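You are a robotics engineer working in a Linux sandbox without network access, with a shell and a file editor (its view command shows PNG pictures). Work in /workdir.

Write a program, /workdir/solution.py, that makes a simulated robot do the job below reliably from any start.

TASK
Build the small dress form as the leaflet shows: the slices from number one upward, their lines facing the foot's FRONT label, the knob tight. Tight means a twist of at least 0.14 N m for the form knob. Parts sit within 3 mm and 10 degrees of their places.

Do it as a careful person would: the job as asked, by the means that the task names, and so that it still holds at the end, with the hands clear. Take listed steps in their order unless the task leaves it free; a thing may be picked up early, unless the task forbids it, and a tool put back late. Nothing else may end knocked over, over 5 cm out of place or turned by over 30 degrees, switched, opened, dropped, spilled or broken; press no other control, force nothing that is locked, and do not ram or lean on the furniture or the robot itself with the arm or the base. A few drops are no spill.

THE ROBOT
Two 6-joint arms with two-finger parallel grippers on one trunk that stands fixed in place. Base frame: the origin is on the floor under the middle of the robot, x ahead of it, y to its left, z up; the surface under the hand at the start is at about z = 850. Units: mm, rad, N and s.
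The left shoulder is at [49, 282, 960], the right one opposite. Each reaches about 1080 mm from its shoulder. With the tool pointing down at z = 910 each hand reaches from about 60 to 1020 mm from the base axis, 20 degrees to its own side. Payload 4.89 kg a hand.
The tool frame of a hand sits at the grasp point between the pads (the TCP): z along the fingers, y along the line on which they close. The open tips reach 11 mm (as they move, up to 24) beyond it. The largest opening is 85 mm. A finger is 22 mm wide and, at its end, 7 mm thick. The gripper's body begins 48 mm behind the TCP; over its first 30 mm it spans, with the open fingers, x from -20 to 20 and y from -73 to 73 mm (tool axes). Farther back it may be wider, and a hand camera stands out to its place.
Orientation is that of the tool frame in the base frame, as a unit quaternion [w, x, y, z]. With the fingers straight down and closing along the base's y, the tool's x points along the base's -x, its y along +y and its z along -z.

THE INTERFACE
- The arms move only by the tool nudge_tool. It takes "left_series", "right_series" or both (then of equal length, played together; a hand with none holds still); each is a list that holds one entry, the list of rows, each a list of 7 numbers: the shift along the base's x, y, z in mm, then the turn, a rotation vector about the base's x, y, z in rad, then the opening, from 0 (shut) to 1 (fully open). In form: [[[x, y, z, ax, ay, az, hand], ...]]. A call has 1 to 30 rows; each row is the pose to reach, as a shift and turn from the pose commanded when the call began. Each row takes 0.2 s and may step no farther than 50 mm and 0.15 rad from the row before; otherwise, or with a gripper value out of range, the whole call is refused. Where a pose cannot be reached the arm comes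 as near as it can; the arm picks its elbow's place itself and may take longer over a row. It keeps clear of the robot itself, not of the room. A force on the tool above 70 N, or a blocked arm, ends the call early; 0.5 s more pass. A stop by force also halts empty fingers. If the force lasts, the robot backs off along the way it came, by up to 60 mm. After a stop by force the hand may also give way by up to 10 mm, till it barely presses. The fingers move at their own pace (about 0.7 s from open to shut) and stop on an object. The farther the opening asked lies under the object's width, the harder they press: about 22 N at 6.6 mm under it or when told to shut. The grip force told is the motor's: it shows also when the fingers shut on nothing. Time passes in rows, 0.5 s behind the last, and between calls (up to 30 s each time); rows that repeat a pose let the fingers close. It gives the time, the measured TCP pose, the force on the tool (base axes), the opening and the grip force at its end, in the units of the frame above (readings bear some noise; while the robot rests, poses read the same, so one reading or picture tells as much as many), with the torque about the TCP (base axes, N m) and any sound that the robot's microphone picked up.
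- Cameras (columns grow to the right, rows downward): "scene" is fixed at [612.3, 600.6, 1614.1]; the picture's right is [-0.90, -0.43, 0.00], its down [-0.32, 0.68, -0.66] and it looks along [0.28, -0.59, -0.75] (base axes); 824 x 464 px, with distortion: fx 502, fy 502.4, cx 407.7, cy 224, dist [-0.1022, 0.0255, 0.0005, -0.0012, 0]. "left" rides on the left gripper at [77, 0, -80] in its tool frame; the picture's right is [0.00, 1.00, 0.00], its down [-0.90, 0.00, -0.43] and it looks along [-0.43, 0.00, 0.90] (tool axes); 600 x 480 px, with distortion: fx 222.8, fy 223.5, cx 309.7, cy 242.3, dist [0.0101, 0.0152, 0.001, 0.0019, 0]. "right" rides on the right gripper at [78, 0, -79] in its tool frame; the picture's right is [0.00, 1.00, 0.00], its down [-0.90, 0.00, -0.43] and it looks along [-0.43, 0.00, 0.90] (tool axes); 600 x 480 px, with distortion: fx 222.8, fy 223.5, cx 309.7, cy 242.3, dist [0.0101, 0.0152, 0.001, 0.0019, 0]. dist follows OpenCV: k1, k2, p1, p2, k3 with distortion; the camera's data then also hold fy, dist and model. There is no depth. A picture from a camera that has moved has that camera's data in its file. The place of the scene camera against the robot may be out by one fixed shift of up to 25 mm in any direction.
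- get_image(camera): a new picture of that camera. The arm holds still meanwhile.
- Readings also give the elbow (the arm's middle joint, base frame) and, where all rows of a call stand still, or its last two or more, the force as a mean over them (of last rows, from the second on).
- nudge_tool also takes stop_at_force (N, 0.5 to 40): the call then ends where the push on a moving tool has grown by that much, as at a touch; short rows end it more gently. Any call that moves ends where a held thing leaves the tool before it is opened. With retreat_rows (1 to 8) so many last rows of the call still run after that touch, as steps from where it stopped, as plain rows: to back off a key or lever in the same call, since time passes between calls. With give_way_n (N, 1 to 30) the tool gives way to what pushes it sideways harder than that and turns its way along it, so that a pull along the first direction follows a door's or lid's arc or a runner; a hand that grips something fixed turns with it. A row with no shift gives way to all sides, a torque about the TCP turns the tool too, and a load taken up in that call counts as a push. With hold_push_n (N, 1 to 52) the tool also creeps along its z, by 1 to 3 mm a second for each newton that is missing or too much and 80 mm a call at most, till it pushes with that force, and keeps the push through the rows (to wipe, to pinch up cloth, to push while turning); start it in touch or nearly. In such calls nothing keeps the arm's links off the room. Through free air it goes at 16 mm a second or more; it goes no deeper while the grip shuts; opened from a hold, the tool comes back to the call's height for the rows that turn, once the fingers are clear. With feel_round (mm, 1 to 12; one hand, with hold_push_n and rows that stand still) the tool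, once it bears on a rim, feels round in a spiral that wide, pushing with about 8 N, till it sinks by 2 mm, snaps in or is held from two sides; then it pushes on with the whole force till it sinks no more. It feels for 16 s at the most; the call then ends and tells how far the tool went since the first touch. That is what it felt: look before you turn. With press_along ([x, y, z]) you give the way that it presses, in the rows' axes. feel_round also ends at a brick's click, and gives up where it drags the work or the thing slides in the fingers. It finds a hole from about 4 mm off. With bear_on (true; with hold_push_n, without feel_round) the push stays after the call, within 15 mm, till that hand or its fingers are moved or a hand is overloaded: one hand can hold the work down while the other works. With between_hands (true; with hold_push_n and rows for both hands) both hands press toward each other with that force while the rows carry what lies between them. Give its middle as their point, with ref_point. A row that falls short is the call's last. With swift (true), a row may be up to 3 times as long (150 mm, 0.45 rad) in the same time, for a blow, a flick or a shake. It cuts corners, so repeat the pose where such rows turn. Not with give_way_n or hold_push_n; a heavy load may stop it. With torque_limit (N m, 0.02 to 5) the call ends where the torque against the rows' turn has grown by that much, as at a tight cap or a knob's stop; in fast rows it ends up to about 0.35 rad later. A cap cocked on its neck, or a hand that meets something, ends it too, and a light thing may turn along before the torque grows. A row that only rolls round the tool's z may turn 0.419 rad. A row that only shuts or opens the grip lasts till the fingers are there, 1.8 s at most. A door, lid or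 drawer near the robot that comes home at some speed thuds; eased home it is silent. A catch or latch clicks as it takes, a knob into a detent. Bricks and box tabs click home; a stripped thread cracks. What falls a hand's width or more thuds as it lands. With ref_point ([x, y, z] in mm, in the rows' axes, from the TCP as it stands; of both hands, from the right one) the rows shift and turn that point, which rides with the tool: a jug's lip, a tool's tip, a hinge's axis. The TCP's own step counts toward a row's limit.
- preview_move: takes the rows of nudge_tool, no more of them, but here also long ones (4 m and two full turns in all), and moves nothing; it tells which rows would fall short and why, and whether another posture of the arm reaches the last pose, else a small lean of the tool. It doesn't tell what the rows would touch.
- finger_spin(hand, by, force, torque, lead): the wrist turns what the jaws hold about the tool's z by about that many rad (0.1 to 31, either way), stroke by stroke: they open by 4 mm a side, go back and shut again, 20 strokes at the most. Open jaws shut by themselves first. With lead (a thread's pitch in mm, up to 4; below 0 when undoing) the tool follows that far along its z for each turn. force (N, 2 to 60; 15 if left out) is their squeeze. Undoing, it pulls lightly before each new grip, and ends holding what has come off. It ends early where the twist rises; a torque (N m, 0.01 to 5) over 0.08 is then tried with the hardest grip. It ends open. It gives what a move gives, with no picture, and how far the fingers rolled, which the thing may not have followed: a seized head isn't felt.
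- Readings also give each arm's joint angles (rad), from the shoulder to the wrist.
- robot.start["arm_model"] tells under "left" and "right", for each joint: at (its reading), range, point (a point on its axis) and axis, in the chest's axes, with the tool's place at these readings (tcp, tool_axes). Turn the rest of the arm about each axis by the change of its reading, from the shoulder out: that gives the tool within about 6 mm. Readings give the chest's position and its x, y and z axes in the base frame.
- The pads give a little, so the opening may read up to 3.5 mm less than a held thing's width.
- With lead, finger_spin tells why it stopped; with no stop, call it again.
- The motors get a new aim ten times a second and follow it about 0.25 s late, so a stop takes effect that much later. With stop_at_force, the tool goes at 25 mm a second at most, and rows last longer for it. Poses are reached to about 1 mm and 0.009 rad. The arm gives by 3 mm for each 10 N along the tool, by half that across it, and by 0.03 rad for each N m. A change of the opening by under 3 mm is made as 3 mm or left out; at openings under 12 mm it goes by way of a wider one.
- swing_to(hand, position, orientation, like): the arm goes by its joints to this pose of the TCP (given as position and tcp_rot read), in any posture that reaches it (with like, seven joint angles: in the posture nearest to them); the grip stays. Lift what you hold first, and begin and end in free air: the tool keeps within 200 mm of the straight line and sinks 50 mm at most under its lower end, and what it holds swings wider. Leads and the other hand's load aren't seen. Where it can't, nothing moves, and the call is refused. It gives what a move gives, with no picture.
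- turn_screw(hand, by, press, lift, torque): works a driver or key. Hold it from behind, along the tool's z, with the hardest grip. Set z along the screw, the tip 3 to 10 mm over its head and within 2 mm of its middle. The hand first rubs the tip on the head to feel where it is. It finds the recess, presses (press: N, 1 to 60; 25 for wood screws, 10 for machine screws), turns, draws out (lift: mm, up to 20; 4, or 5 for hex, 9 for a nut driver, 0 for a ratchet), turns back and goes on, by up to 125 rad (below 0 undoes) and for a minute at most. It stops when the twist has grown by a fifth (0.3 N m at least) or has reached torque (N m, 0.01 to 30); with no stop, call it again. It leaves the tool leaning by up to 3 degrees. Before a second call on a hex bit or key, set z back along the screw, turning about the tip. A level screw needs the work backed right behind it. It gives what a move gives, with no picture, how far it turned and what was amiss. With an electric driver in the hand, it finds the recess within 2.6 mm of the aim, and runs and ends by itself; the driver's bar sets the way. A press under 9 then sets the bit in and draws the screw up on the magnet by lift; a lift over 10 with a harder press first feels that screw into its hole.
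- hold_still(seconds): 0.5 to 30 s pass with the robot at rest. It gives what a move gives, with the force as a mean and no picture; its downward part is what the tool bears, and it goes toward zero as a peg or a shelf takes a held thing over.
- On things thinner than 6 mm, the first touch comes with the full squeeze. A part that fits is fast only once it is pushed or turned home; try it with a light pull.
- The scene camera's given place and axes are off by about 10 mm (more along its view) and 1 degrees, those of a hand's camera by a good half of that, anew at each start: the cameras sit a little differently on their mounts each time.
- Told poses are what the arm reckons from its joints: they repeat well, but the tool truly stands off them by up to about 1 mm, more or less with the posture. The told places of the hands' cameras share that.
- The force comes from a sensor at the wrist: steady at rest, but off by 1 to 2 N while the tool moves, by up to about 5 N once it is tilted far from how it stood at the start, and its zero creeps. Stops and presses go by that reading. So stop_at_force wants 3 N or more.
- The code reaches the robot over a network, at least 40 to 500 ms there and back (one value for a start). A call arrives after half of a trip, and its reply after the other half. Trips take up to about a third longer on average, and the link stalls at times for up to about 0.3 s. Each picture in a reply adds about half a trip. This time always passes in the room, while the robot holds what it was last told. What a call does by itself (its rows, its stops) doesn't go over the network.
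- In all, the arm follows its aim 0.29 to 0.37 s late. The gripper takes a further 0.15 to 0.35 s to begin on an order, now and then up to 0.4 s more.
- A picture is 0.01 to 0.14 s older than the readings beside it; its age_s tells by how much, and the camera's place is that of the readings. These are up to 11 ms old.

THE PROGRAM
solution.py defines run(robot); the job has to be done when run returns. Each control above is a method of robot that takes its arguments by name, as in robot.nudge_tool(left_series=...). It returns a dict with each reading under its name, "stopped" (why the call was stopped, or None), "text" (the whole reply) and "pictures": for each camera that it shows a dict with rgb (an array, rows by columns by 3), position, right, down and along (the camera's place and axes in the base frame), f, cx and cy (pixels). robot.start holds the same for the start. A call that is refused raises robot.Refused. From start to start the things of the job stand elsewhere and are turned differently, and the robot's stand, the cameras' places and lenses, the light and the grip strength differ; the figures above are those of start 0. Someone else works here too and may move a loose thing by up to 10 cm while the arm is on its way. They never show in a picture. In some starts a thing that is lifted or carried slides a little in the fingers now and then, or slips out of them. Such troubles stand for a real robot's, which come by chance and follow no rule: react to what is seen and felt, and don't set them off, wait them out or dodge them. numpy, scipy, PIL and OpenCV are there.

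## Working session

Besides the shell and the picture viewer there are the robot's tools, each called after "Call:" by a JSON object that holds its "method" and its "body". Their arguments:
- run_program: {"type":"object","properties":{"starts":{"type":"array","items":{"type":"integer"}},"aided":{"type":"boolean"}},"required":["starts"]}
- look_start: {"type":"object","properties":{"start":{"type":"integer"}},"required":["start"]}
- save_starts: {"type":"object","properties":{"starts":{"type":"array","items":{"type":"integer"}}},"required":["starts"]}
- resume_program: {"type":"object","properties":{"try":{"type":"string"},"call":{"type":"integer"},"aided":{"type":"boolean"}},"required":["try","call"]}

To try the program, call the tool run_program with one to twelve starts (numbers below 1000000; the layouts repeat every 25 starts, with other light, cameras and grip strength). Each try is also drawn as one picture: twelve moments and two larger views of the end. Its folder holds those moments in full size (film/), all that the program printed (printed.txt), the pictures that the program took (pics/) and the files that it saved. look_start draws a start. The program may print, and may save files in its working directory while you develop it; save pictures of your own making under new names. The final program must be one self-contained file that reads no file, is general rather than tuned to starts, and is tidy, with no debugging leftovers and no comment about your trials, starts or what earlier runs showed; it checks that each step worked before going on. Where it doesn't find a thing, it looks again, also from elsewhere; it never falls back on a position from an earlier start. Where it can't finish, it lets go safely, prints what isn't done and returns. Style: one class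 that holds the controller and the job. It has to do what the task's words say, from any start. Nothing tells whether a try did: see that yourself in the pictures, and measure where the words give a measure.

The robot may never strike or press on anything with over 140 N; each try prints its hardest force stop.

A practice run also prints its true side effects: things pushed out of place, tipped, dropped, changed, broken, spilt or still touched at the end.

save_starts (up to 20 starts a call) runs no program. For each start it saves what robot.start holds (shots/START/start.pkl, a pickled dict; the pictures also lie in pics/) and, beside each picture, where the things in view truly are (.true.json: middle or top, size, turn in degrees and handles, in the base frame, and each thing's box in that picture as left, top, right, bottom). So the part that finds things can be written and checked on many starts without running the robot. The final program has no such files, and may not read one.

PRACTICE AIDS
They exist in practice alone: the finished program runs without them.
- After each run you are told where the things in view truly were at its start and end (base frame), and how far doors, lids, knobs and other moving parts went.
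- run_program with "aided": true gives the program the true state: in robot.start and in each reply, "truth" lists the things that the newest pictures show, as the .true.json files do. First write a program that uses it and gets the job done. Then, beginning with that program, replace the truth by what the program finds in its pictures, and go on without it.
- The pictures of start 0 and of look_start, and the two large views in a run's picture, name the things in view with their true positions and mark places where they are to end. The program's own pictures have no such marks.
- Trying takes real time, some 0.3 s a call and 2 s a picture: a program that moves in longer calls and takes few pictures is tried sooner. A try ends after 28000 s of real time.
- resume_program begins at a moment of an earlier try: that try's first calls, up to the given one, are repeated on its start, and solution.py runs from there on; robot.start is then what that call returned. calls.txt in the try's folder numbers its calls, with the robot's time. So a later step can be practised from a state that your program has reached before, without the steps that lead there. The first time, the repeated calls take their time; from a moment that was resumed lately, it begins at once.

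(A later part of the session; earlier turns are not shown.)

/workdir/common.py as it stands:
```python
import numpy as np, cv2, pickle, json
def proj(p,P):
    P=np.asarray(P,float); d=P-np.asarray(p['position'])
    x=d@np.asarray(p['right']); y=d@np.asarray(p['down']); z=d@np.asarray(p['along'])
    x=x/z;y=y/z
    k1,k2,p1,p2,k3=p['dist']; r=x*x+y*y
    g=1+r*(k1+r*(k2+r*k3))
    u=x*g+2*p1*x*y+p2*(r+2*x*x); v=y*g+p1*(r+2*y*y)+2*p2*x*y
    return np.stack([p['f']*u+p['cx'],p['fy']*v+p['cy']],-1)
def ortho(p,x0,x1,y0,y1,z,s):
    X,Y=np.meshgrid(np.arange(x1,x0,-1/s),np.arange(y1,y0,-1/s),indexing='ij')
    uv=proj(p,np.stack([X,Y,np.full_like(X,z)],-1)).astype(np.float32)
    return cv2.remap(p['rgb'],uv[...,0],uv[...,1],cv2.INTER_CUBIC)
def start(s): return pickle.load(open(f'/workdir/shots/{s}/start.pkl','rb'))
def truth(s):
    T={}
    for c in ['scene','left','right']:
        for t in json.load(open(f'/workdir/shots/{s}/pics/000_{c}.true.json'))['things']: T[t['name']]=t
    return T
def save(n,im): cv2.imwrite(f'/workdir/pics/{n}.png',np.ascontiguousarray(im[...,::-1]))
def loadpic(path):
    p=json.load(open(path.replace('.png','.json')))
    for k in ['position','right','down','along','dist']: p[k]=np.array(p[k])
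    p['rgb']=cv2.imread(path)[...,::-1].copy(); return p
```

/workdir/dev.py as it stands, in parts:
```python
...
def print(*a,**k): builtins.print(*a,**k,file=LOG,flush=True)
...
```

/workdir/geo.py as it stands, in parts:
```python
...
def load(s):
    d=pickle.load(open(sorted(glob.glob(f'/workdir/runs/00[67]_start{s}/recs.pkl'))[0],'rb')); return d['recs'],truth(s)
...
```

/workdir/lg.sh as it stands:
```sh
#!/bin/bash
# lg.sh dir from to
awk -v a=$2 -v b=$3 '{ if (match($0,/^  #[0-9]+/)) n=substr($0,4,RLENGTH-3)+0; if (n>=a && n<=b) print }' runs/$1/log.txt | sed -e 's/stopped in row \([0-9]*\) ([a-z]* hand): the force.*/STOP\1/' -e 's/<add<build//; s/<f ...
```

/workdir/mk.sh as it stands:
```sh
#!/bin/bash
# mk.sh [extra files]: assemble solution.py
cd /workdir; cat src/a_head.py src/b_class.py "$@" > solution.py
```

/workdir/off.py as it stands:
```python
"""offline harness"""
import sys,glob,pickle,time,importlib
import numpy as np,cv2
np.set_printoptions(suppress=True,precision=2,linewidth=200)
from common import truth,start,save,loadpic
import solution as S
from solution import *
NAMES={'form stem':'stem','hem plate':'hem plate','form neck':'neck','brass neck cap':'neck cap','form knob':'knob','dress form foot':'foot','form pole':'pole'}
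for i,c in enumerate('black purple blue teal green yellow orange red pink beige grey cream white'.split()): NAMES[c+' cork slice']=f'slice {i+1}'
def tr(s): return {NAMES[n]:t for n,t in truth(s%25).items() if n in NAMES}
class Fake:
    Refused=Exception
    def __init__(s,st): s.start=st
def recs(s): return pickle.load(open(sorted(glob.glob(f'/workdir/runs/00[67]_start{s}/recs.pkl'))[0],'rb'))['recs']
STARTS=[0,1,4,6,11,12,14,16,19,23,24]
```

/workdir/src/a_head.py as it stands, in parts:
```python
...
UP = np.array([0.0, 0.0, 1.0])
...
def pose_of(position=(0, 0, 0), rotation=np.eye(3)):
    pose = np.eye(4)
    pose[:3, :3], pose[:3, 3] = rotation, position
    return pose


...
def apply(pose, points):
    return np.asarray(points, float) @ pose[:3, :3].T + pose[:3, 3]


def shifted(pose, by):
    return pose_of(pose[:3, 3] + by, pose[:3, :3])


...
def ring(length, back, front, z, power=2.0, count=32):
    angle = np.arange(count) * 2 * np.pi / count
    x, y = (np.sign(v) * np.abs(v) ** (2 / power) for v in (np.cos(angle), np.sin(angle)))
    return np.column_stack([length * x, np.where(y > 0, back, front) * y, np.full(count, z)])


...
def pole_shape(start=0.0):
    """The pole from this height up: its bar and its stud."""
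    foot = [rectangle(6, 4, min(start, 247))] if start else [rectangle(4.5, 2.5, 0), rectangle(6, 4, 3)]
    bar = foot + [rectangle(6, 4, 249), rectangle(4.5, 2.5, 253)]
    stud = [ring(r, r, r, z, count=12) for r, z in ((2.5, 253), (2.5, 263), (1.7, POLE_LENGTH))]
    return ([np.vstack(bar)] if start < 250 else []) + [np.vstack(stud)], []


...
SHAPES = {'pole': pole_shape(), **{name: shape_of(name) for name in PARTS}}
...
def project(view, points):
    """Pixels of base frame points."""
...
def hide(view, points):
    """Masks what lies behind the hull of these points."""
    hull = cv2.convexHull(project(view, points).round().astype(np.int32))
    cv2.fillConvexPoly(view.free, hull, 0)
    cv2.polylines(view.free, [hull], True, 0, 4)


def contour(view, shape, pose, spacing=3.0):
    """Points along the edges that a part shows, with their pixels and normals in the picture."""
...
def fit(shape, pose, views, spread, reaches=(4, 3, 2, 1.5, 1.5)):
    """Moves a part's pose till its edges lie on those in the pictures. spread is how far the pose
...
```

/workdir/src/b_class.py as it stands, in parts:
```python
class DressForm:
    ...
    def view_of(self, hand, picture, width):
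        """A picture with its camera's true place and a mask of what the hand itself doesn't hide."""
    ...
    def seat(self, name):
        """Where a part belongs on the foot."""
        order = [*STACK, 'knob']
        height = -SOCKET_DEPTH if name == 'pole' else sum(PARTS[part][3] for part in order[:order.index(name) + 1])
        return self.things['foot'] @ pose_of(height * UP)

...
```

```bash
cd /workdir && sed -n 262,372p src/a_head.py; cat t17.py; ls runs; ls runs/024_start0 runs/024_start0/pics; cat runs/024_start0/log.txt | tail -60
```

```text
def sight_point(view, pixel, z):
    """The point at height z that a pixel shows."""
    flat = cv2.undistortPoints(((pixel - view.centre) / view.focal).reshape(1, 1, 2), np.eye(3), view.dist)
    ray = view.camera[:3, :3] @ [*flat.ravel(), 1]
    return view.camera[:3, 3] + ray * (z - view.camera[2, 3]) / ray[2]


def sample(image, pixels):
    pixels = np.asarray(pixels, np.float32)
    grid = pixels if pixels.ndim == 3 else pixels[None]
    values = cv2.remap(image, grid, None, cv2.INTER_LINEAR, borderMode=cv2.BORDER_CONSTANT)
    return values if pixels.ndim == 3 else values[0]


def hide(view, points):
    """Masks what lies behind the hull of these points."""
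    hull = cv2.convexHull(project(view, points).round().astype(np.int32))
    cv2.fillConvexPoly(view.free, hull, 0)
    cv2.polylines(view.free, [hull], True, 0, 4)


def contour(view, shape, pose, spacing=3.0):
    """Points along the edges that a part shows, with their pixels and normals in the picture."""
    solids, curves = shape
    loops = []
    for solid in solids:
        points = apply(pose, solid)
        hull = cv2.convexHull(project(view, points).astype(np.float32), returnPoints=False)
        loops.append(points[hull.ravel()])
    if (view.camera[:3, 3] - pose[:3, 3]) @ pose[:3, 2] > 0.25 * distance(view.camera, pose):
        loops += [apply(pose, curve) for curve in curves]
    if not loops:
        return np.zeros((1, 3)), np.zeros((1, 2)), np.zeros((1, 2))
    start, end = np.vstack(loops), np.vstack([np.roll(loop, -1, 0) for loop in loops])
    span = project(view, end) - project(view, start)
    length = np.linalg.norm(span, axis=1) + 1e-6
    total = np.cumsum(length)
    along = np.arange(spacing / 2, total[-1], spacing)
    i = np.searchsorted(total, along)
    points = end[i] + ((total[i] - along) / length[i])[:, None] * (start - end)[i]
    return points, project(view, points), span[i, ::-1] * [1, -1] / length[i, None]


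def edge_strength(view, pixels, normals, offsets):
    """Colour gradient across an edge at these offsets from it, and the level that counts as clear."""
    offsets = np.r_[offsets[0] - 0.5, offsets, offsets[-1] + 0.5]
    profile = sample(view.image, pixels[:, None] + offsets[:, None] * normals[:, None])
    return np.linalg.norm(profile[:, 2:] - profile[:, :-2], axis=2), 4 + 0.07 * profile.mean((1, 2))


def fit(shape, pose, views, spread, reaches=(4, 3, 2, 1.5, 1.5)):
    """Moves a part's pose till its edges lie on those in the pictures. spread is how far the pose
    may be out: along x, y, z and about them. Gives the pose and the share of its edges that match."""
    spread, moved, share = np.asarray(spread, float), np.zeros(6), 0.0
    for reach in reaches:
        rows, errors, weights = [], [], []
        for view in views:
            points, pixels, normals = contour(view, shape, pose)
            shown = sample(view.free, pixels) > 0
            if shown.sum() < 10:
                continue
            points, pixels, normals = points[shown], pixels[shown], normals[shown]
            offsets = np.arange(-reach - 1, reach + 1.1, 0.5)
            strength, clear = edge_strength(view, pixels, normals, offsets)
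            middle = strength[:, 1:-1]
            peak = (middle >= strength[:, :-2]) & (middle > strength[:, 2:])
            rank = peak * np.sqrt(middle) * np.exp(-0.5 * (offsets[1:-1] / reach) ** 2)
            best, index = rank.argmax(1) + 1, np.arange(len(points))
            before, top, after = (strength[index, best + k] for k in (-1, 0, 1))
            errors.append(offsets[best] + 0.25 * (before - after) / np.minimum(before - 2 * top + after, -1e-3)
                          * (rank.max(1) > 0))
            weights.append(np.clip(top / clear - 0.4, 0, 1) * (rank.max(1) > 0))
            slope = ((project(view, points[:, None] + 0.1 * np.eye(3)) - pixels[:, None]) * normals[:, None]).sum(2) * 10
            rows.append(np.hstack([slope, np.cross(points - pose[:3, 3], slope)]))
        if not rows:
            return pose, 0.0
        rows, errors, weights = np.vstack(rows), np.concatenate(errors), np.concatenate(weights)
        step = np.zeros(6)
        for _ in range(3):
            trust = weights / (1 + ((errors - rows @ step) / (0.3 * reach)) ** 2)
            step = np.linalg.solve((rows.T * trust) @ rows + np.diag(spread ** -2), (rows.T * trust) @ errors - moved / spread ** 2)
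        moved += step
        pose = pose_of(pose[:3, 3] + step[:3], turn(step[3:]) @ pose[:3, :3])
        share = np.mean(np.minimum(2 * weights, 1) * (np.abs(errors - rows @ step) < 0.9))
    return pose, share


def best_of(fits):
    return max(fits, key=lambda result: result[1])


def scan(shape, poses, view, radius):
    """Of these poses, each shifted by up to radius pixels, the one whose edges match best."""
    steps = 1.5 * np.arange(-(radius // 1.5), radius // 1.5 + 1)
    shifts = np.stack(np.meshgrid(steps, steps), -1).reshape(-1, 2)
    best = (-1.0, poses[0])
    for pose in poses:
        _, pixels, normals = contour(view, shape, pose, 4.0)
        shown = sample(view.free, pixels) > 0
        if shown.sum() < 10:
            continue
        grid, across = pixels[shown] + shifts[:, None], 1.2 * normals[shown]
        inner, outer = sample(view.image, grid - across), sample(view.image, grid + across)
        score = np.minimum(np.linalg.norm(outer - inner, axis=2) / (20 + 0.1 * (inner + outer).mean(2)), 1).mean(1)
        if score.max() > best[0]:
            pixel = project(view, pose[:3, 3]) + shifts[score.argmax()]
            best = (score.max(), pose_of(sight_point(view, pixel, pose[2, 3]), pose[:3, :3]))
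    return best[1]


def patch(view, pose, xs, ys):
from off import *
import re,os
run='runs/021_start0'
st=pickle.load(open(run+'/state_483.pkl','rb')); d=object.__new__(DressForm); vars(d).update(st)
log=open(run+'/log.txt').read().split('\n')
F=[f for f in sorted(glob.glob(run+'/pics/*.png')) if not os.path.basename(f).startswith('000')]
k=-1; name=None; w=85
order=['foot',*STACK]
def seat(n): return d.things['foot'] if n=='foot' else d.seat(n)
for l in log:
    if ' pic ' in l: k+=1
    if l.startswith('== add'): name=l[7:l.index(' #')]
    m=re.search(r' w ([\d.]+)',l)
    if m: w=float(m[1])
    if 'fit is_seated' in l and k<len(F):
        v=d.view_of('left' if 'left' in F[k] else 'right',loadpic(F[k]),w); i=order.index(name); o=[]
        hide(v,apply(d.seat('pole'),np.vstack(pole_shape(seat(name)[2,3]-869+8)[0])))
        for n in order[i-1:i+2]:
            p,sh=fit(([],SHAPES[n][1][1:]),seat(n),[v],(1.5,1.5,.05,.005,.005,.05),(3,2,1.5))
            px=project(v,apply(p,SHAPES[n][1][1]*(0.8,0.8,0))); c=np.median(sample(v.image,px)[sample(v.free,px)>0],axis=0)
            p2,sh2=fit(SHAPES[n],seat(n),[v],(1.5,1.5,.05,.005,.005,.05),(3,2,1.5))
            o.append(f'{sh:.2f} {sh2:.2f} c{colour_miss(n,c,v.white):.2f}')
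        print(name,' | '.join(o),v.white.round())
002_start1
004_start1
005_start1
006_start1
007_start0
007_start11
007_start12
007_start14
007_start16
007_start19
007_start23
007_start24
007_start4
007_start6
008_start1
009_start1
010_start1
011_start1
012_start1
013_start1
014_start1
015_start1
016_start1
017_start4
018_start4
019_start4
020_start4
021_start0
021_start4
022_start0
023_start0
024_start0
runs/024_start0:
calls.txt
film
film.png
fits.png
log.txt
pics
printed.txt
solution.py

runs/024_start0/pics:
681_right.json
681_right.png
690_right.json
690_right.png
692_right.json
692_right.png
  #647 1412s trim<start_knob<main r [ 856.9  -88.3 1163.1] F [-1.8 -0.9 -0.8] T [0.17, -0.18, -0.16] w 26.9 
  #648 1414s trim<start_knob<main r [ 856.1  -88.9 1163.2] F [-1.4 -0.7 -0.8] T [0.16, -0.12, -0.13] w 26.9 
  #649 1415s trim<start_knob<main r [ 856.1  -88.9 1163.1] F [-1.4 -0.7 -0.8] T [0.18, -0.11, -0.11] w 26.9 
  #650 1417s rise<start_knob<main r [ 855.8  -89.  1160. ] F [-1.9 -0.3  0.2] T [0.11, -0.19, -0.19] w 26.9 stopped in row 8 (right hand): the force on the tool changed by as much as was asked; the commanded pose now lies on the row's line, as far along as the tool got
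  #651 1419s rise<start_knob<main r [ 856.8  -88.4 1163.1] F [-1.7 -0.7 -0.7] T [0.14, -0.11, -0.13] w 26.9 
  #652 1420s start_knob<main<run r [ 855.8  -89.1 1163. ] F [-1.2 -0.6 -0.7] T [0.13, -0.1, -0.12] w 26.9 
  #653 1422s trim<start_knob<main r [ 854.9  -89.3 1163.1] F [-1.4 -0.6 -0.8] T [0.17, -0.12, -0.12] w 26.9 
  #654 1424s rise<start_knob<main r [ 854.8  -89.6 1160. ] F [-1.7 -0.2  0.2] T [0.09, -0.16, -0.17] w 26.9 stopped in row 8 (right hand): the force on the tool changed by as much as was asked; the commanded pose now lies on the row's line, as far along as the tool got
  #655 1425s rise<start_knob<main r [ 854.6  -89.6 1163.1] F [-1.7 -0.2 -0.8] T [0.14, -0.15, -0.17] w 26.9 
  #656 1427s start_knob<main<run r [ 857.3  -89.6 1162.8] F [-1.9 -0.4 -1. ] T [0.16, -0.16, -0.17] w 26.9 
  #657 1428s trim<start_knob<main r [ 857.2  -89.6 1162.9] F [-1.9 -0.4 -1. ] T [0.12, -0.16, -0.19] w 26.9 
  #658 1430s trim<start_knob<main r [ 857.2  -89.6 1162.8] F [-1.9 -0.5 -0.9] T [0.1, -0.15, -0.18] w 26.9 
  #659 1431s trim<start_knob<main r [ 856.8  -91.  1162.8] F [-2.1 -0.2 -1. ] T [0.08, -0.19, -0.22] w 26.9 
  #660 1433s rise<start_knob<main r [ 856.6  -91.1 1160. ] F [-1.7 -0.3  0.4] T [0.08, -0.15, -0.17] w 26.9 stopped in row 8 (right hand): the force on the tool changed by as much as was asked; the commanded pose now lies on the row's line, as far along as the tool got
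  #661 1434s rise<start_knob<main r [ 857.3  -90.4 1163.1] F [-2.  -0.2 -1.4] T [0.17, -0.23, -0.22] w 26.9 
  #662 1436s start_knob<main<run r [ 855.7  -91.4 1163. ] F [-1.4 -0.3 -1. ] T [0.11, -0.14, -0.17] w 26.9 
  #663 1437s trim<start_knob<main r [ 855.7  -91.5 1163. ] F [-1.4 -0.3 -0.9] T [0.14, -0.12, -0.14] w 26.9 
  #664 1439s trim<start_knob<main r [ 854.9  -92.  1162.9] F [-1.3 -0.3 -0.4] T [0.09, -0.11, -0.14] w 26.9 
  #665 1440s trim<start_knob<main r [ 854.9  -91.9 1162.9] F [-1.3 -0.3 -0.3] T [0.05, -0.09, -0.15] w 26.9 
  #666 1442s rise<start_knob<main r [ 854.9  -92.8 1160.1] F [-1.6  0.   0.3] T [0.07, -0.14, -0.18] w 26.9 stopped in row 8 (right hand): the force on the tool changed by as much as was asked; the commanded pose now lies on the row's line, as far along as the tool got
  #667 1444s rise<start_knob<main r [ 855.9  -92.4 1163. ] F [-1.9 -0.1 -0.9] T [0.1, -0.19, -0.21] w 26.9 
  #668 1445s start_knob<main<run r [ 857.   -86.8 1162.9] F [-1.6 -0.8 -1.1] T [0.2, -0.21, -0.18] w 26.9 
  #669 1447s trim<start_knob<main r [ 857.   -86.9 1162.9] F [-1.8 -1.  -1.2] T [0.2, -0.23, -0.21] w 26.9 
  #670 1448s trim<start_knob<main r [ 857.6  -87.9 1163.1] F [-1.8 -0.8 -0.9] T [0.16, -0.15, -0.15] w 26.9 
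  #671 1450s trim<start_knob<main r [ 856.2  -87.1 1163. ] F [-1.7 -0.6 -1.1] T [0.15, -0.13, -0.14] w 26.9 
  #672 1452s rise<start_knob<main r [ 855.7  -87.3 1160. ] F [-1.9 -0.9 -0.1] T [0.2, -0.2, -0.17] w 26.9 stopped in row 8 (right hand): the force on the tool changed by as much as was asked; the commanded pose now lies on the row's line, as far along as the tool got
  #673 1453s rise<start_knob<main r [ 855.7  -87.2 1163.1] F [-2.1 -0.6 -1.2] T [0.15, -0.2, -0.21] w 26.9 
  #674 1455s start_knob<main<run r [ 855.2  -91.  1163.3] F [-1.5 -0.  -1.1] T [0.13, -0.12, -0.15] w 26.9 
  #675 1456s trim<start_knob<main r [ 854.7  -89.9 1163. ] F [-1.7 -0.1 -0.9] T [0.07, -0.09, -0.15] w 26.9 
  #676 1458s trim<start_knob<main r [ 855.5  -90.9 1162.8] F [-1.8 -0.2 -1.1] T [0.13, -0.16, -0.19] w 26.9 
  #677 1459s trim<start_knob<main r [ 854.9  -90.1 1163.1] F [-1.7 -0.6 -1. ] T [0.17, -0.12, -0.14] w 26.9 
  #678 1461s rise<start_knob<main r [ 854.2  -90.4 1160. ] F [-1.7 -0.2  0.4] T [0.07, -0.15, -0.16] w 26.9 stopped in row 8 (right hand): the force on the tool changed by as much as was asked; the commanded pose now lies on the row's line, as far along as the tool got
  #679 1463s rise<start_knob<main r [ 854.2  -90.4 1162.9] F [-2.1 -0.6 -0.7] T [0.1, -0.19, -0.2] w 26.9 
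  #680 1464s start_knob<main<run r [ 857.7  -88.8 1163.1] F [-1.8 -0.5 -0.7] T [0.09, -0.2, -0.22] w 26.9 
  #681 1466s trim<start_knob<main r [ 857.7  -88.9 1163.1] F [-1.9 -0.4 -0.8] T [0.08, -0.17, -0.19] w 26.9 
  #682 1468s rise<start_knob<main r [ 857.4  -88.9 1160. ] F [-1.6 -0.4  0. ] T [0.13, -0.16, -0.16] w 26.9 stopped in row 7 (right hand): the force on the tool changed by as much as was asked; the commanded pose now lies on the row's line, as far along as the tool got
  #683 1469s rise<start_knob<main r [ 857.7  -89.  1163.1] F [-2.2 -0.2 -1.1] T [0.1, -0.23, -0.25] w 26.9 
  #684 1470s start_knob<main<run r [ 856.7  -91.6 1163. ] F [-1.9  0.  -0.6] T [0.03, -0.15, -0.21] w 26.9 
  #685 1472s trim<start_knob<main r [ 856.7  -91.5 1162.9] F [-1.9  0.1 -0.6] T [0.06, -0.16, -0.2] w 26.9 
  #686 1473s trim<start_knob<main r [ 856.2  -90.4 1163. ] F [-1.9  0.  -0.9] T [0.09, -0.16, -0.18] w 26.9 
  #687 1475s trim<start_knob<main r [ 857.7  -91.2 1162.8] F [-1.7 -0.3 -0.6] T [0.05, -0.14, -0.17] w 26.9 
  #688 1477s rise<start_knob<main r [ 857.4  -91.4 1160.3] F [-1.9 -0.7  0.6] T [0.13, -0.16, -0.18] w 26.9 stopped in row 8 (right hand): the force on the tool changed by as much as was asked; the commanded pose now lies on the row's line, as far along as the tool got
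  #689 1478s rise<start_knob<main r [ 857.3  -91.6 1162.9] F [-2.1 -0.7 -0.9] T [0.13, -0.19, -0.2] w 26.9 
  #690 1480s start_knob<main<run r [ 855.1  -88.1 1162.6] F [-1.9 -0.2 -0.9] T [0.09, -0.17, -0.18] w 26.9 
  #691 1481s trim<start_knob<main r [ 855.1  -88.1 1162.6] F [-1.9 -0.2 -1. ] T [0.08, -0.16, -0.19] w 26.9 
  #692 1483s trim<start_knob<main r [ 855.1  -88.1 1162.6] F [-1.9 -0.2 -1. ] T [0.12, -0.17, -0.18] w 26.9 
  #693 1484s trim<start_knob<main r [ 856.6  -88.6 1162.6] F [-1.5 -0.4 -1.2] T [0.13, -0.16, -0.17] w 26.9 
  #694 1486s rise<start_knob<main r [ 856.3  -88.6 1160. ] F [-1.2 -0.7  0.2] T [0.15, -0.11, -0.12] w 26.9 stopped in row 7 (right hand): the force on the tool changed by as much as was asked; the commanded pose now lies on the row's line, as far along as the tool got
  #695 1488s rise<start_knob<main r [ 856.3  -88.9 1162.8] F [-2.2 -0.7 -0.9] T [0.12, -0.21, -0.21] w 26.9 
Traceback (most recent call last):
  File "solution.py", line 1409, in run
    main(job)
    ~~~~^^^^^
  File "solution.py", line 1422, in main
    job.start_knob(way); grip=job.grip[h]; job.grip[h]=None
    ~~~~~~~~~~~~~~^^^^^
  File "solution.py", line 1281, in start_knob
    raise RuntimeError('the knob would not go onto the stud')
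RuntimeError: the knob would not go onto the stud
```

```bash
cd /workdir && sed -n 372,395p src/a_head.py; cat off.py; head -40 runs/024_start0/log.txt | cut -c1-220; ls runs/023_start0 runs/023_start0/pics | head -80
```

```text
def patch(view, pose, xs, ys):
    """The colours on a grid in a pose's x y plane, and which of them are in view."""
    x, y = np.meshgrid(xs, ys, indexing='ij')
    pixels = project(view, apply(pose, np.stack([x, y, 0 * x], -1)))
    return sample(view.image, pixels), sample(view.free, pixels) > 0


def colour_miss(name, colour, white):
    """How unlike a part's colour this one is; hue counts more than brightness or glare."""
    looks = [(light, 0) for light in np.arange(-0.5, 0.51, 0.1)]
    looks += [(-0.1, glare) for glare in (0.15, 0.3, 0.45) if name in ('stem', 'hem plate', 'knob')]
    misses = []
    for light, glare in looks:
        expected = np.minimum((np.exp(light) * np.array(PARTS[name][4]) + glare * np.array(GLARE)) * white, 255)
        misses.append(np.hypot(np.linalg.norm(np.log((colour + 20) / (expected + 20)), axis=-1), 0.4 * (light - glare)))
    return np.min(misses, axis=0)


def front_mark(name, pose, view):
    """How clearly the line and number of a slice, or the foot's label, show for this pose."""
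    def tone(xs, ys, on=pose):
        colours, shown = patch(view, on, xs, ys)
        return np.log(colours.mean(2) + 30) if shown.mean() > 0.9 else np.full(shown.shape, np.nan)
    if name == 'foot':
"""offline harness"""
import sys,glob,pickle,time,importlib
import numpy as np,cv2
np.set_printoptions(suppress=True,precision=2,linewidth=200)
from common import truth,start,save,loadpic
import solution as S
from solution import *
NAMES={'form stem':'stem','hem plate':'hem plate','form neck':'neck','brass neck cap':'neck cap','form knob':'knob','dress form foot':'foot','form pole':'pole'}
for i,c in enumerate('black purple blue teal green yellow orange red pink beige grey cream white'.split()): NAMES[c+' cork slice']=f'slice {i+1}'
def tr(s): return {NAMES[n]:t for n,t in truth(s%25).items() if n in NAMES}
class Fake:
    Refused=Exception
    def __init__(s,st): s.start=st
def recs(s): return pickle.load(open(sorted(glob.glob(f'/workdir/runs/00[67]_start{s}/recs.pkl'))[0],'rb'))['recs']
STARTS=[0,1,4,6,11,12,14,16,19,23,24]
  plan knob right lean -42 open 42.4 final
  #622 1372s go<travel<pick r [ 899.4 -249.7  940.3] F [-0.4  1.3 -0.6] T [-0.11, -0.15, -0.11] w 42.4 
  #623 pic right
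    fit pick 1.00 at [ 909.7 -249.8  884. ] moved [ 1.4  0.1 -0. ]
  #624 1374s pick<fetch<main r [ 900.8 -250.1  911. ] F [-1.3  1.4 -0.5] T [-0.14, -0.15, -0.13] w 42.4 
  #625 1376s pick<fetch<main r [ 900.9 -250.1  886.3] F [-1.   1.2 -0.5] T [-0.15, -0.09, -0.15] w 42.4 
  #626 1378s open_to<pick<fetch r [ 900.9 -250.2  886.4] F [-0.9  1.3 -0.3] T [-0.16, -0.11, -0.16] w 26.9 
  #627 1379s rise<pick<fetch r [ 900.8 -250.2  941.2] F [-1.1  0.9 -1.2] T [-0.14, -0.26, -0.16] w 26.9 
  #628 1382s go<travel<start_knob r [ 900.8 -250.  1218.8] F [-1.5  1.5 -0.7] T [-0.2, -0.26, -0.22] w 26.9 
  #629 1384s go<travel<start_knob r [ 846.1  -77.  1219. ] F [-0.7  1.2 -1.4] T [-0.17, -0.18, -0.11] w 26.9 
  #630 1386s go<travel<start_knob r [ 846.4  -77.  1169.7] F [-0.6  1.5 -1. ] T [-0.17, -0.07, -0.12] w 26.9 
  #631 pic right
    load 0.85 [ 855.2  -79.6 1167.4] moved [ 0.1 -0.   0.3] turn [ 0. -0.  0.]
  #632 1390s go<travel<start_knob r [ 852.3  -89.5 1168.8] F [-2.1 -0.1 -1. ] T [0.12, -0.18, -0.2] w 26.9 
  #633 pic right
    load 0.84 [ 854.8  -80.4 1166.6] moved [-0.   0.   0.1] turn [0. 0. 0.]
    top 0.41 [ 858.3  -80.6 1125. ] off [ 3.5 -0.9]
  #634 1392s start_knob<main<run r [ 855.6  -89.8 1163. ] F [-2.   0.  -0.7] T [0.03, -0.16, -0.19] w 26.9 
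  #635 1393s trim<start_knob<main r [ 856.8  -89.3 1162.9] F [-2.2 -0.4 -0.6] T [0.08, -0.17, -0.18] w 26.9 
  #636 1395s trim<start_knob<main r [ 855.9  -90.1 1163. ] F [-2.1 -0.5 -0.7] T [0.09, -0.18, -0.19] w 26.9 
  #637 1396s trim<start_knob<main r [ 855.9  -90.1 1162.9] F [-2.1 -0.5 -0.8] T [0.1, -0.17, -0.18] w 26.9 
  #638 1398s rise<start_knob<main r [ 855.6  -90.  1160.1] F [-1.6 -1.   0.5] T [0.15, -0.14, -0.15] w 26.9 stopped in row 8 (right hand): the force on the tool changed by as much as was asked; the commanded pose now lie
  #639 1400s rise<start_knob<main r [ 855.7  -90.1 1163.2] F [-1.9 -0.7 -1.2] T [0.21, -0.18, -0.17] w 26.9 
  #640 1401s start_knob<main<run r [ 855.7  -90.2 1163. ] F [-2.1 -0.7 -1.5] T [0.22, -0.2, -0.18] w 26.9 
  #641 1403s trim<start_knob<main r [ 856.3  -91.1 1163. ] F [-1.8 -0.9 -1.4] T [0.2, -0.15, -0.14] w 26.9 
  #642 1404s trim<start_knob<main r [ 856.3  -91.1 1163. ] F [-1.8 -0.9 -1.4] T [0.2, -0.17, -0.16] w 26.9 
  #643 1406s trim<start_knob<main r [ 854.9  -90.6 1163. ] F [-1.6 -0.5 -0.8] T [0.11, -0.13, -0.15] w 26.9 
  #644 1408s rise<start_knob<main r [ 854.8  -90.5 1160.1] F [-1.1  0.3 -0.3] T [0.08, -0.1, -0.14] w 26.9 stopped in row 8 (right hand): the force on the tool changed by as much as was asked; the commanded pose now lies
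  #645 1409s rise<start_knob<main r [ 854.6  -90.5 1162.7] F [-1.6 -0.3 -1. ] T [0.14, -0.14, -0.16] w 26.9 
  #646 1411s start_knob<main<run r [ 856.8  -88.3 1163. ] F [-1.7 -0.8 -0.8] T [0.17, -0.14, -0.14] w 26.9 
  #647 1412s trim<start_knob<main r [ 856.9  -88.3 1163.1] F [-1.8 -0.9 -0.8] T [0.17, -0.18, -0.16] w 26.9 
  #648 1414s trim<start_knob<main r [ 856.1  -88.9 1163.2] F [-1.4 -0.7 -0.8] T [0.16, -0.12, -0.13] w 26.9 
  #649 1415s trim<start_knob<main r [ 856.1  -88.9 1163.1] F [-1.4 -0.7 -0.8] T [0.18, -0.11, -0.11] w 26.9 
  #650 1417s rise<start_knob<main r [ 855.8  -89.  1160. ] F [-1.9 -0.3  0.2] T [0.11, -0.19, -0.19] w 26.9 stopped in row 8 (right hand): the force on the tool changed by as much as was asked; the commanded pose now lie
  #651 1419s rise<start_knob<main r [ 856.8  -88.4 1163.1] F [-1.7 -0.7 -0.7] T [0.14, -0.11, -0.13] w 26.9 
  #652 1420s start_knob<main<run r [ 855.8  -89.1 1163. ] F [-1.2 -0.6 -0.7] T [0.13, -0.1, -0.12] w 26.9 
  #653 1422s trim<start_knob<main r [ 854.9  -89.3 1163.1] F [-1.4 -0.6 -0.8] T [0.17, -0.12, -0.12] w 26.9 
  #654 1424s rise<start_knob<main r [ 854.8  -89.6 1160. ] F [-1.7 -0.2  0.2] T [0.09, -0.16, -0.17] w 26.9 stopped in row 8 (right hand): the force on the tool changed by as much as was asked; the commanded pose now lie
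  #655 1425s rise<start_knob<main r [ 854.6  -89.6 1163.1] F [-1.7 -0.2 -0.8] T [0.14, -0.15, -0.17] w 26.9 
  #656 1427s start_knob<main<run r [ 857.3  -89.6 1162.8] F [-1.9 -0.4 -1. ] T [0.16, -0.16, -0.17] w 26.9 
runs/023_start0:
calls.txt
film
film.png
fits.png
log.txt
pics
printed.txt
solution.py
state_483.pkl
state_503.pkl
state_523.pkl
state_546.pkl
state_554.pkl
state_596.pkl
state_621.pkl

runs/023_start0/pics:
536_right.json
536_right.png
539_left.json
539_left.png
545_left.json
545_left.png
547_left.json
547_left.png
556_left.json
556_left.png
559_right.json
559_right.png
566_right.json
566_right.png
568_right.json
568_right.png
577_right.json
577_right.png
581_right.json
581_right.png
589_right.json
589_right.png
592_right.json
592_right.png
601_right.json
601_right.png
604_left.json
604_left.png
612_left.json
612_left.png
615_left.json
615_left.png
617_left.json
617_left.png
619_left.json
619_left.png
621_left.json
621_left.png
623_left.json
623_left.png
626_left.json
626_left.png
628_left.json
628_left.png
630_left.json
630_left.png
632_left.json
632_left.png
636_right.json
636_right.png
638_right.json
638_right.png
640_right.json
640_right.png
642_right.json
642_right.png
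644_right.json
644_right.png
646_right.json
646_right.png
648_right.json
648_right.png
```

View /workdir/runs/024_start0/fits.png

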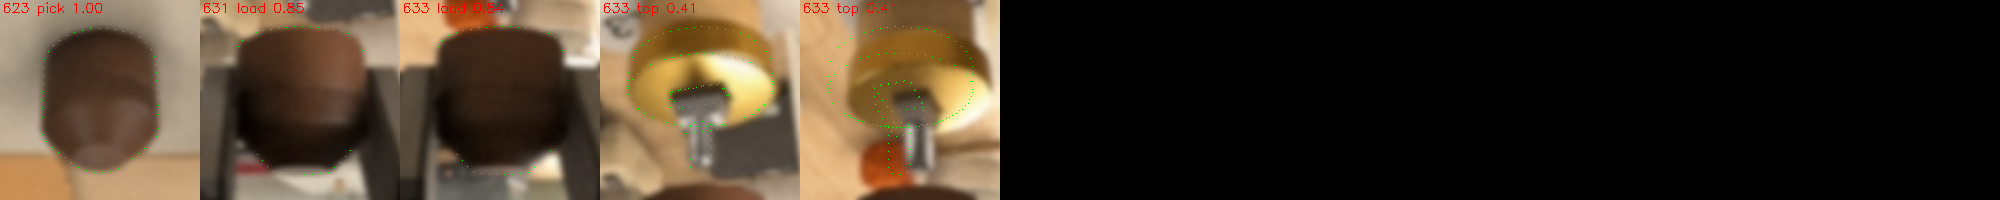

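```bash
cd /workdir && cat common.py | head -40; python3 -c "
from common import *
t=truth(0)
for k,v in t.items():
    if any(w in k for w in ('neck','knob','stem','hem','pole','foot','white cork')): print(k,v)
"; cat runs/023_start0/printed.txt | tail; ./lg.sh 023_start0 596 621
```

```text
import numpy as np, cv2, pickle, json
def proj(p,P):
    P=np.asarray(P,float); d=P-np.asarray(p['position'])
    x=d@np.asarray(p['right']); y=d@np.asarray(p['down']); z=d@np.asarray(p['along'])
    x=x/z;y=y/z
    k1,k2,p1,p2,k3=p['dist']; r=x*x+y*y
    g=1+r*(k1+r*(k2+r*k3))
    u=x*g+2*p1*x*y+p2*(r+2*x*x); v=y*g+p1*(r+2*y*y)+2*p2*x*y
    return np.stack([p['f']*u+p['cx'],p['fy']*v+p['cy']],-1)
def ortho(p,x0,x1,y0,y1,z,s):
    X,Y=np.meshgrid(np.arange(x1,x0,-1/s),np.arange(y1,y0,-1/s),indexing='ij')
    uv=proj(p,np.stack([X,Y,np.full_like(X,z)],-1)).astype(np.float32)
    return cv2.remap(p['rgb'],uv[...,0],uv[...,1],cv2.INTER_CUBIC)
def start(s): return pickle.load(open(f'/workdir/shots/{s}/start.pkl','rb'))
def truth(s):
    T={}
    for c in ['scene','left','right']:
        for t in json.load(open(f'/workdir/shots/{s}/pics/000_{c}.true.json'))['things']: T[t['name']]=t
    return T
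def save(n,im): cv2.imwrite(f'/workdir/pics/{n}.png',np.ascontiguousarray(im[...,::-1]))
def loadpic(path):
    p=json.load(open(path.replace('.png','.json')))
    for k in ['position','right','down','along','dist']: p[k]=np.array(p[k])
    p['rgb']=cv2.imread(path)[...,::-1].copy(); return p
form pole {'name': 'form pole', 'centre': [729.0, -86.0, 875.0], 'size': [12.0, 8.0, 264.0], 'yaw': 0.0, 'tilt': 90, 'foot_top_z': [871.0, 879.0], 'box': [328, 250, 503, 260]}
form stem {'name': 'form stem', 'centre': [1005.0, 30.0, 860.0], 'size': [27.0, 27.0, 20.0], 'yaw': -168.0, 'tilt': 0, 'foot_top_z': [850.0, 870.0], 'box': [432, 362, 443, 378]}
hem plate {'name': 'hem plate', 'centre': [692.0, 99.0, 864.0], 'size': [80.0, 50.0, 10.0], 'yaw': -180.0, 'tilt': 0, 'foot_top_z': [859.0, 869.0], 'box': [517, 203, 570, 256]}
white cork slice {'name': 'white cork slice', 'centre': [908.0, -338.0, 865.0], 'size': [66.0, 35.0, 13.0], 'yaw': -90.0, 'tilt': 0, 'foot_top_z': [859.0, 872.0], 'box': [245, 325, 280, 343]}
the neck cap slipped out of the fingers
calls 621 real 389 built 18
 stock 
 foot [854.9 -79.8 881. ] yaw -88 tilt 0 
 neck cap [992.2 143.9 854.5] yaw 86 tilt 0 
 knob [ 908.3 -249.8 871.5] yaw -1 tilt 0
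== add neck cap #596 real 298s
 plan neck cap left lean 55 open 49.12891625152164 final
 #597 1307s go<pick r [ 450.3 -400. 1149.7] F [-0.4 -0.4 -0.3] w 85.3 
 #598 1311s go<pick l [989.1 154.8 929.1] F [ 1.7 -2.2 0.9] w 49.1 
 fit pick 0.82 at [992.8 143.2 859. ] moved [ 0.6 -0.7 0. ]
 #600 1313s pick l [990.4 153.9 900.2] F [ 1.2 -2.3 0.6] w 49.1 
 #601 1315s pick l [990.3 154.2 875. ] F [ 1. -2.4 1.1] w 49.1 
 #602 1318s open_to<pick<fetch l [990.3 154.2 875. ] F [ 0.9 -2.4 1.2] w 34.0 
 #603 1320s rise<pick<fetch l [990.3 154.1 930.2] F [ 0.7 -2.2 -0.5] w 34.0 
 #604 1326s go<sight_top l [ 705.3 120.4 1125.5] F [ 0.9 -1.4 -0.6] w 34.0 
 #605 1332s go<sight_top l [ 745.1 -60.9 1164.1] F [0.6 0.1 1.5] w 34.0 
 load 0.88 [ 754.7 -63.1 1150.7] moved [-0.6 0.5 3. ] turn [-0. -0. -0.7]
 #607 1338s go<sight_top l [ 384.8 141.1 1297.2] F [-1.7 1.7 1.3] w 34.0 
 #608 1344s go<sight_top l [ 591.1 93.9 1195.2] F [ 1. -2. 1.1] w 34.0 
 #609 1347s go<sight_top l [ 821.4 26.2 1163.7] F [ 1.4 -2.3 0.4] w 34.0 
 load 0.82 [ 824.2 16.1 1150.4] moved [-0. 0.1 0. ] turn [-0. 0. 0.]
 top 0.77 [ 854.9 -81.5 1125. ] off [ 0.1 -1.8]
 #611 1349s thread l [ 841.5 -44.7 1160.5] F [ 1.5 -2.5 0.3] w 34.0 
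 #612 1351s thread l [ 850.7 -71.3 1161.1] F [ 1.1 -1.7 0.2] w 34.0 
 #613 1354s rise<thread<add l [ 850.9 -71.5 1138.1] F [ 0.8 -2. 0.7] w 34.0 
 #614 1356s lower<thread<add l [ 850.4 -69.4 1133.2] F [ 0.9 -2.2 0.7] w 34.0 
 #615 1357s lower<thread<add l [ 850.3 -69.4 1131.7] F [ 1.3 -2.6 2.5] w 34.0 STOP5
 #616 1359s open_to<let_go<thread l [ 850.3 -69.4 1131.8] F [ 0.9 -2.5 1.5] w 48.7 
 #617 1360s rise<let_go<thread l [ 850.4 -69.6 1135.8] F [ 1. -2.4 0.8] w 48.7 
 #618 1362s let_go<thread<add l [ 835.8 -23. 1169.9] F [ 0.9 -2.1 0.6] w 48.7 
 like neck cap 0.55 [ 853.8 -80.3 1115. ]
 like neck -0.29 [ 855.9 -80. 1106. ]
 #620 1367s go<build<main l [ 449.7 399.5 1149.4] F [0.5 0.4 0.2] w 48.7 
 #621 1368s go<build<main r [ 450.6 -400. 1149.7] F [ 0.1 -0.1 0. ] w 85.3 
```

```bash
cd /workdir && python3 -c "
from common import *
for s in range(25):
    t=truth(s)
    print(s,[(k[-8:],v['size'],v['foot_top_z'],v['tilt']) for k,v in t.items() if any(w in k for w in ('neck','knob'))])
"; cat > t21.py <<'E'
from off import *
run='runs/023_start0'
st=pickle.load(open(run+'/state_621.pkl','rb')); d=object.__new__(DressForm); vars(d).update(st)
V=[d.view_of('right',loadpic(f'runs/024_start0/pics/{n}_right.png'),26.9) for n in (690,692)]
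print(d.things['foot'][:3,3], d.seat('neck')[2,3], d.seat('neck cap')[2,3])
ims=[]
for v in V:
    c=project(v,(855,-80,1115)); print(c, v.camera[:3,3])
    z=8; M=np.array([[z,0,400-z*c[0]],[0,z,400-z*c[1]]])
    im=cv2.warpAffine(v.image,M,(800,800),flags=cv2.INTER_CUBIC).clip(0,255).astype(np.uint8)
    def draw(shape,pose,col):
        for p in contour(v,shape,pose,1)[1]: cv2.circle(im,tuple((M@[*p,1]).round().astype(int)),1,col,-1)
    draw(SHAPES['neck cap'],d.seat('neck cap'),(0,255,0)); draw(pole_shape(245),d.seat('pole'),(255,0,0)); draw(SHAPES['neck'],d.seat('neck'),(0,0,255))
    ims.append(im)
save('cap',np.hstack(ims))
E
./mk.sh; python3 t21.py
```

```text
0 []
1 []
2 []
3 []
4 []
5 []
6 []
7 []
8 []
9 []
10 []
11 []
12 []
13 []
14 []
15 []
16 []
17 []
18 []
19 []
20 []
21 []
22 []
23 []
24 []
[854.85 -79.79 893.  ] 1106.047581445837 1114.047581445837
[322.72 213.97] [ 741.28  -51.09 1184.12]
[323.3  215.63] [ 826.61 -194.51 1182.81]
```

View /workdir/pics/cap.png

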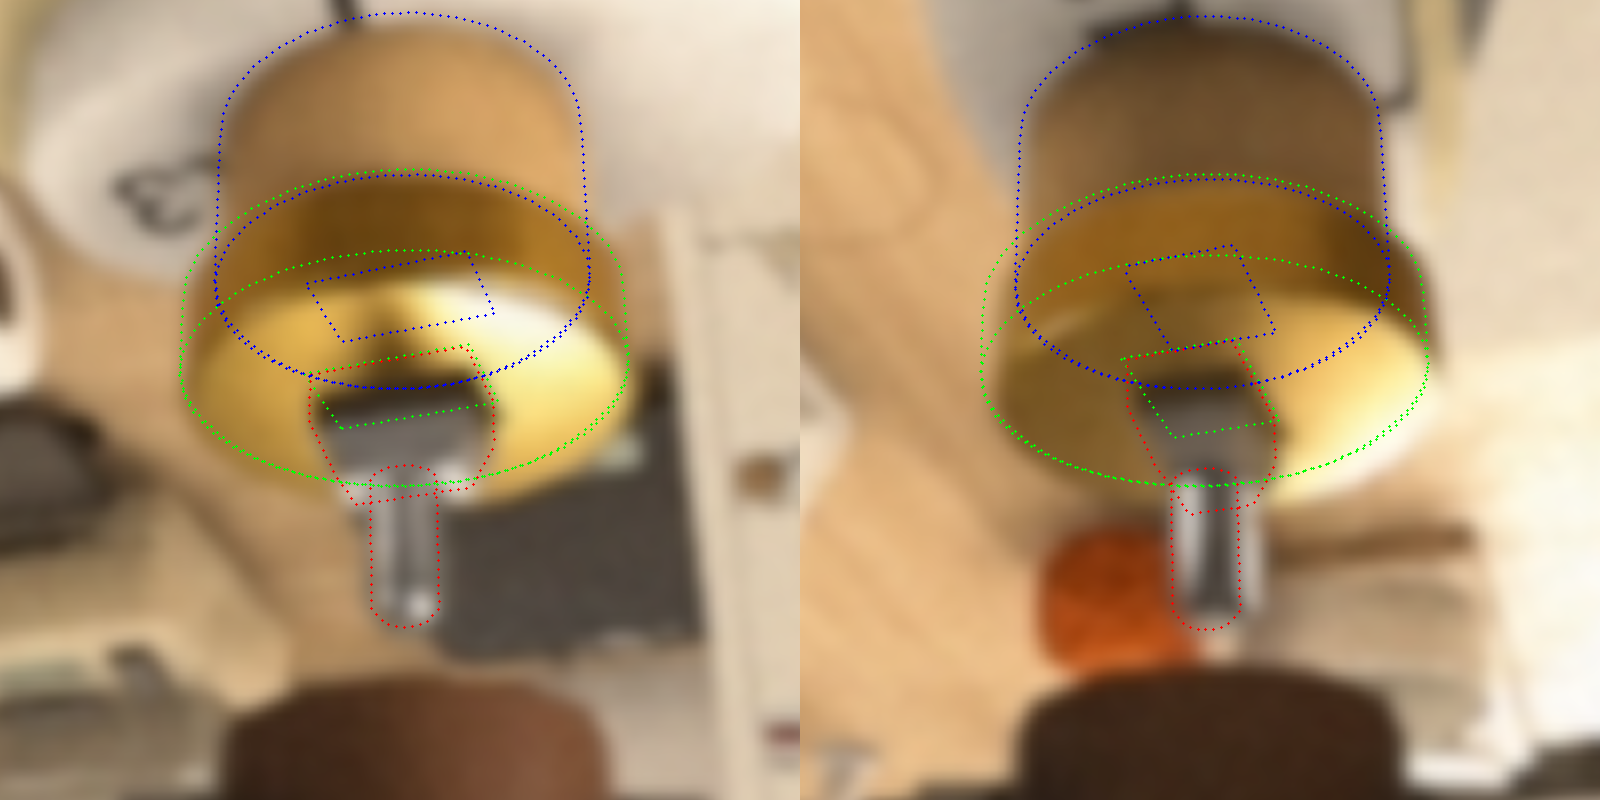

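```bash
cd /workdir && cat > t22.py <<'E'
from off import *
run='runs/023_start0'
st=pickle.load(open(run+'/state_621.pkl','rb')); d=object.__new__(DressForm); vars(d).update(st)
V=[d.view_of('right',loadpic(f'runs/024_start0/pics/{n}_right.png'),26.9) for n in (690,692)]
def cap(r,h,c=1):
    R=lambda *lv: np.vstack([ring(r-i,r-i,r-i,-z) for i,z in lv])
    return [R((c,0),(0,c),(0,h-c),(c,h))],[R((0,0.6*c))]
res=[]
for r in (16.6,16.9,17.2):
  for h in (8,9,10,11):
    for c in (0.3,1):
        p,s=fit(cap(r,h,c),shifted(d.seat('neck cap'),2.3*UP),V,(1,1,2,.003,.003,.001),(3,2,1.5,1.5,1))
        res.append((round(s,2),r,h,c,p[:3,3]))
for r in sorted(res,key=lambda r:-r[0])[:10]: print(r)
for r in (2.5,2.75,3,3.25):
    stud=np.vstack([ring(q,q,q,z,count=12) for q,z in ((r,-7),(r,-1),(r-.8,0))])
    for v in V: v.free[:]=1; hide(v,apply(shifted(d.seat('neck cap'),2.3*UP),np.vstack([ring(17,17,17,0),ring(17,17,17,-9)])))
    p,s=fit(([stud],[]),pose_of((855,-80,1133)),V,(1,1,1,.003,.003,.001),(2,1.5,1.5,1)); print(r,p[:3,3],s)
E
python3 t22.py; cat t19.py | head -40
```

```text
(np.float32(0.83), 16.6, 9, 0.3, array([ 854.09,  -79.54, 1116.31]))
(np.float32(0.81), 16.6, 10, 1, array([ 854.11,  -79.5 , 1116.75]))
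(np.float32(0.74), 16.9, 8, 0.3, array([ 854.01,  -79.39, 1115.85]))
(np.float32(0.73), 16.9, 9, 1, array([ 854.02,  -79.42, 1116.28]))
(np.float32(0.71), 16.6, 11, 1, array([ 854.17,  -79.47, 1116.93]))
(np.float32(0.71), 16.9, 9, 0.3, array([ 854.41,  -79.6 , 1116.21]))
(np.float32(0.7), 16.6, 8, 0.3, array([ 853.96,  -79.47, 1116.15]))
(np.float32(0.7), 16.6, 10, 0.3, array([ 854.21,  -79.45, 1116.5 ]))
(np.float32(0.7), 16.9, 10, 1, array([ 854.37,  -79.54, 1116.63]))
(np.float32(0.69), 17.2, 9, 1, array([ 854.34,  -79.36, 1116.15]))
2.5 [ 855.01  -79.73 1132.67] 0.0
2.75 [ 855.09  -80.27 1132.59] 0.8
3 [ 855.28  -80.26 1132.5 ] 0.75
3.25 [ 854.84  -80.04 1132.64] 0.9
from t16 import *
def body(rt,rb,h,c=1): return ([np.vstack([ring(r,r,r,-z) for r,z in ((rt-c,0),(rt,c),(rb,h-c),(rb-c,h))])],[rectangle(*SLOT,0),ring(rt,rt,rt,-0.6*c)])
for s in STARTS[8:]:
    d=DressForm(Fake(start(s))); d.correction,d.offset,C=cal[s]
    W[s]=([d.view_of(r['h'],r['pic'],85) for r in recs(s)],C)
rows=[]
for s,(V,C) in W.items():
    if 'neck' not in C: print(s,'none'); continue
    NV=near_views(V,'neck',C['neck']); res=[]
    for r,h in product((14,14.8),(16,18,20,22,24)):
        sh_=body(r,r,h,.5); best=(None,0)
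        for dz in (-3,0,3,6):
          for ax in [np.zeros(3),*ring(.25,.25,.25,0,count=4)]:
            g=pose_of(C['neck'][:3,3]+dz*UP,turn(ax)@turn(yaw_of(C['neck'])*UP))
            p,sh=fit(sh_,g,NV,(5,5,4,.15,.15,.1),(5,4,3,2,2)); best=max(best,fit(sh_,p,NV,(3,3,3,.1,.1,.1),(2,1.5,1.5)),key=lambda x:x[1])
        res.append((best[1],r,h,best[0],sh_))
    sh,r,h,p,sh_=max(res,key=lambda x:x[0]); print(s,len(NV),np.array([x[0] for x in res]),r,h,p[:3,3],round(np.degrees(tilt_of(p))),flush=True)
    NV.sort(key=lambda v:distance(v.camera,p)); ims=[]
    for v in NV[:2]:
        q=contour(v,sh_,p,1.5)[1]; c=(q.min(0)+q.max(0))/2; z=min(8,200/(np.ptp(q,axis=0).max()+14))
        M=np.array([[z,0,100-z*c[0]],[0,z,100-z*c[1]]]); im=cv2.warpAffine(v.image,M,(200,200),flags=cv2.INTER_CUBIC).clip(0,255).astype(np.uint8)
        for x in q: im[tuple(np.clip((M@[*x,1]).round().astype(int),0,199)[::-1])]=(0,0,255)
        ims.append(im)
    rows.append(np.vstack((ims+[0*im])[:2]))
save('a',np.hstack(rows))
```

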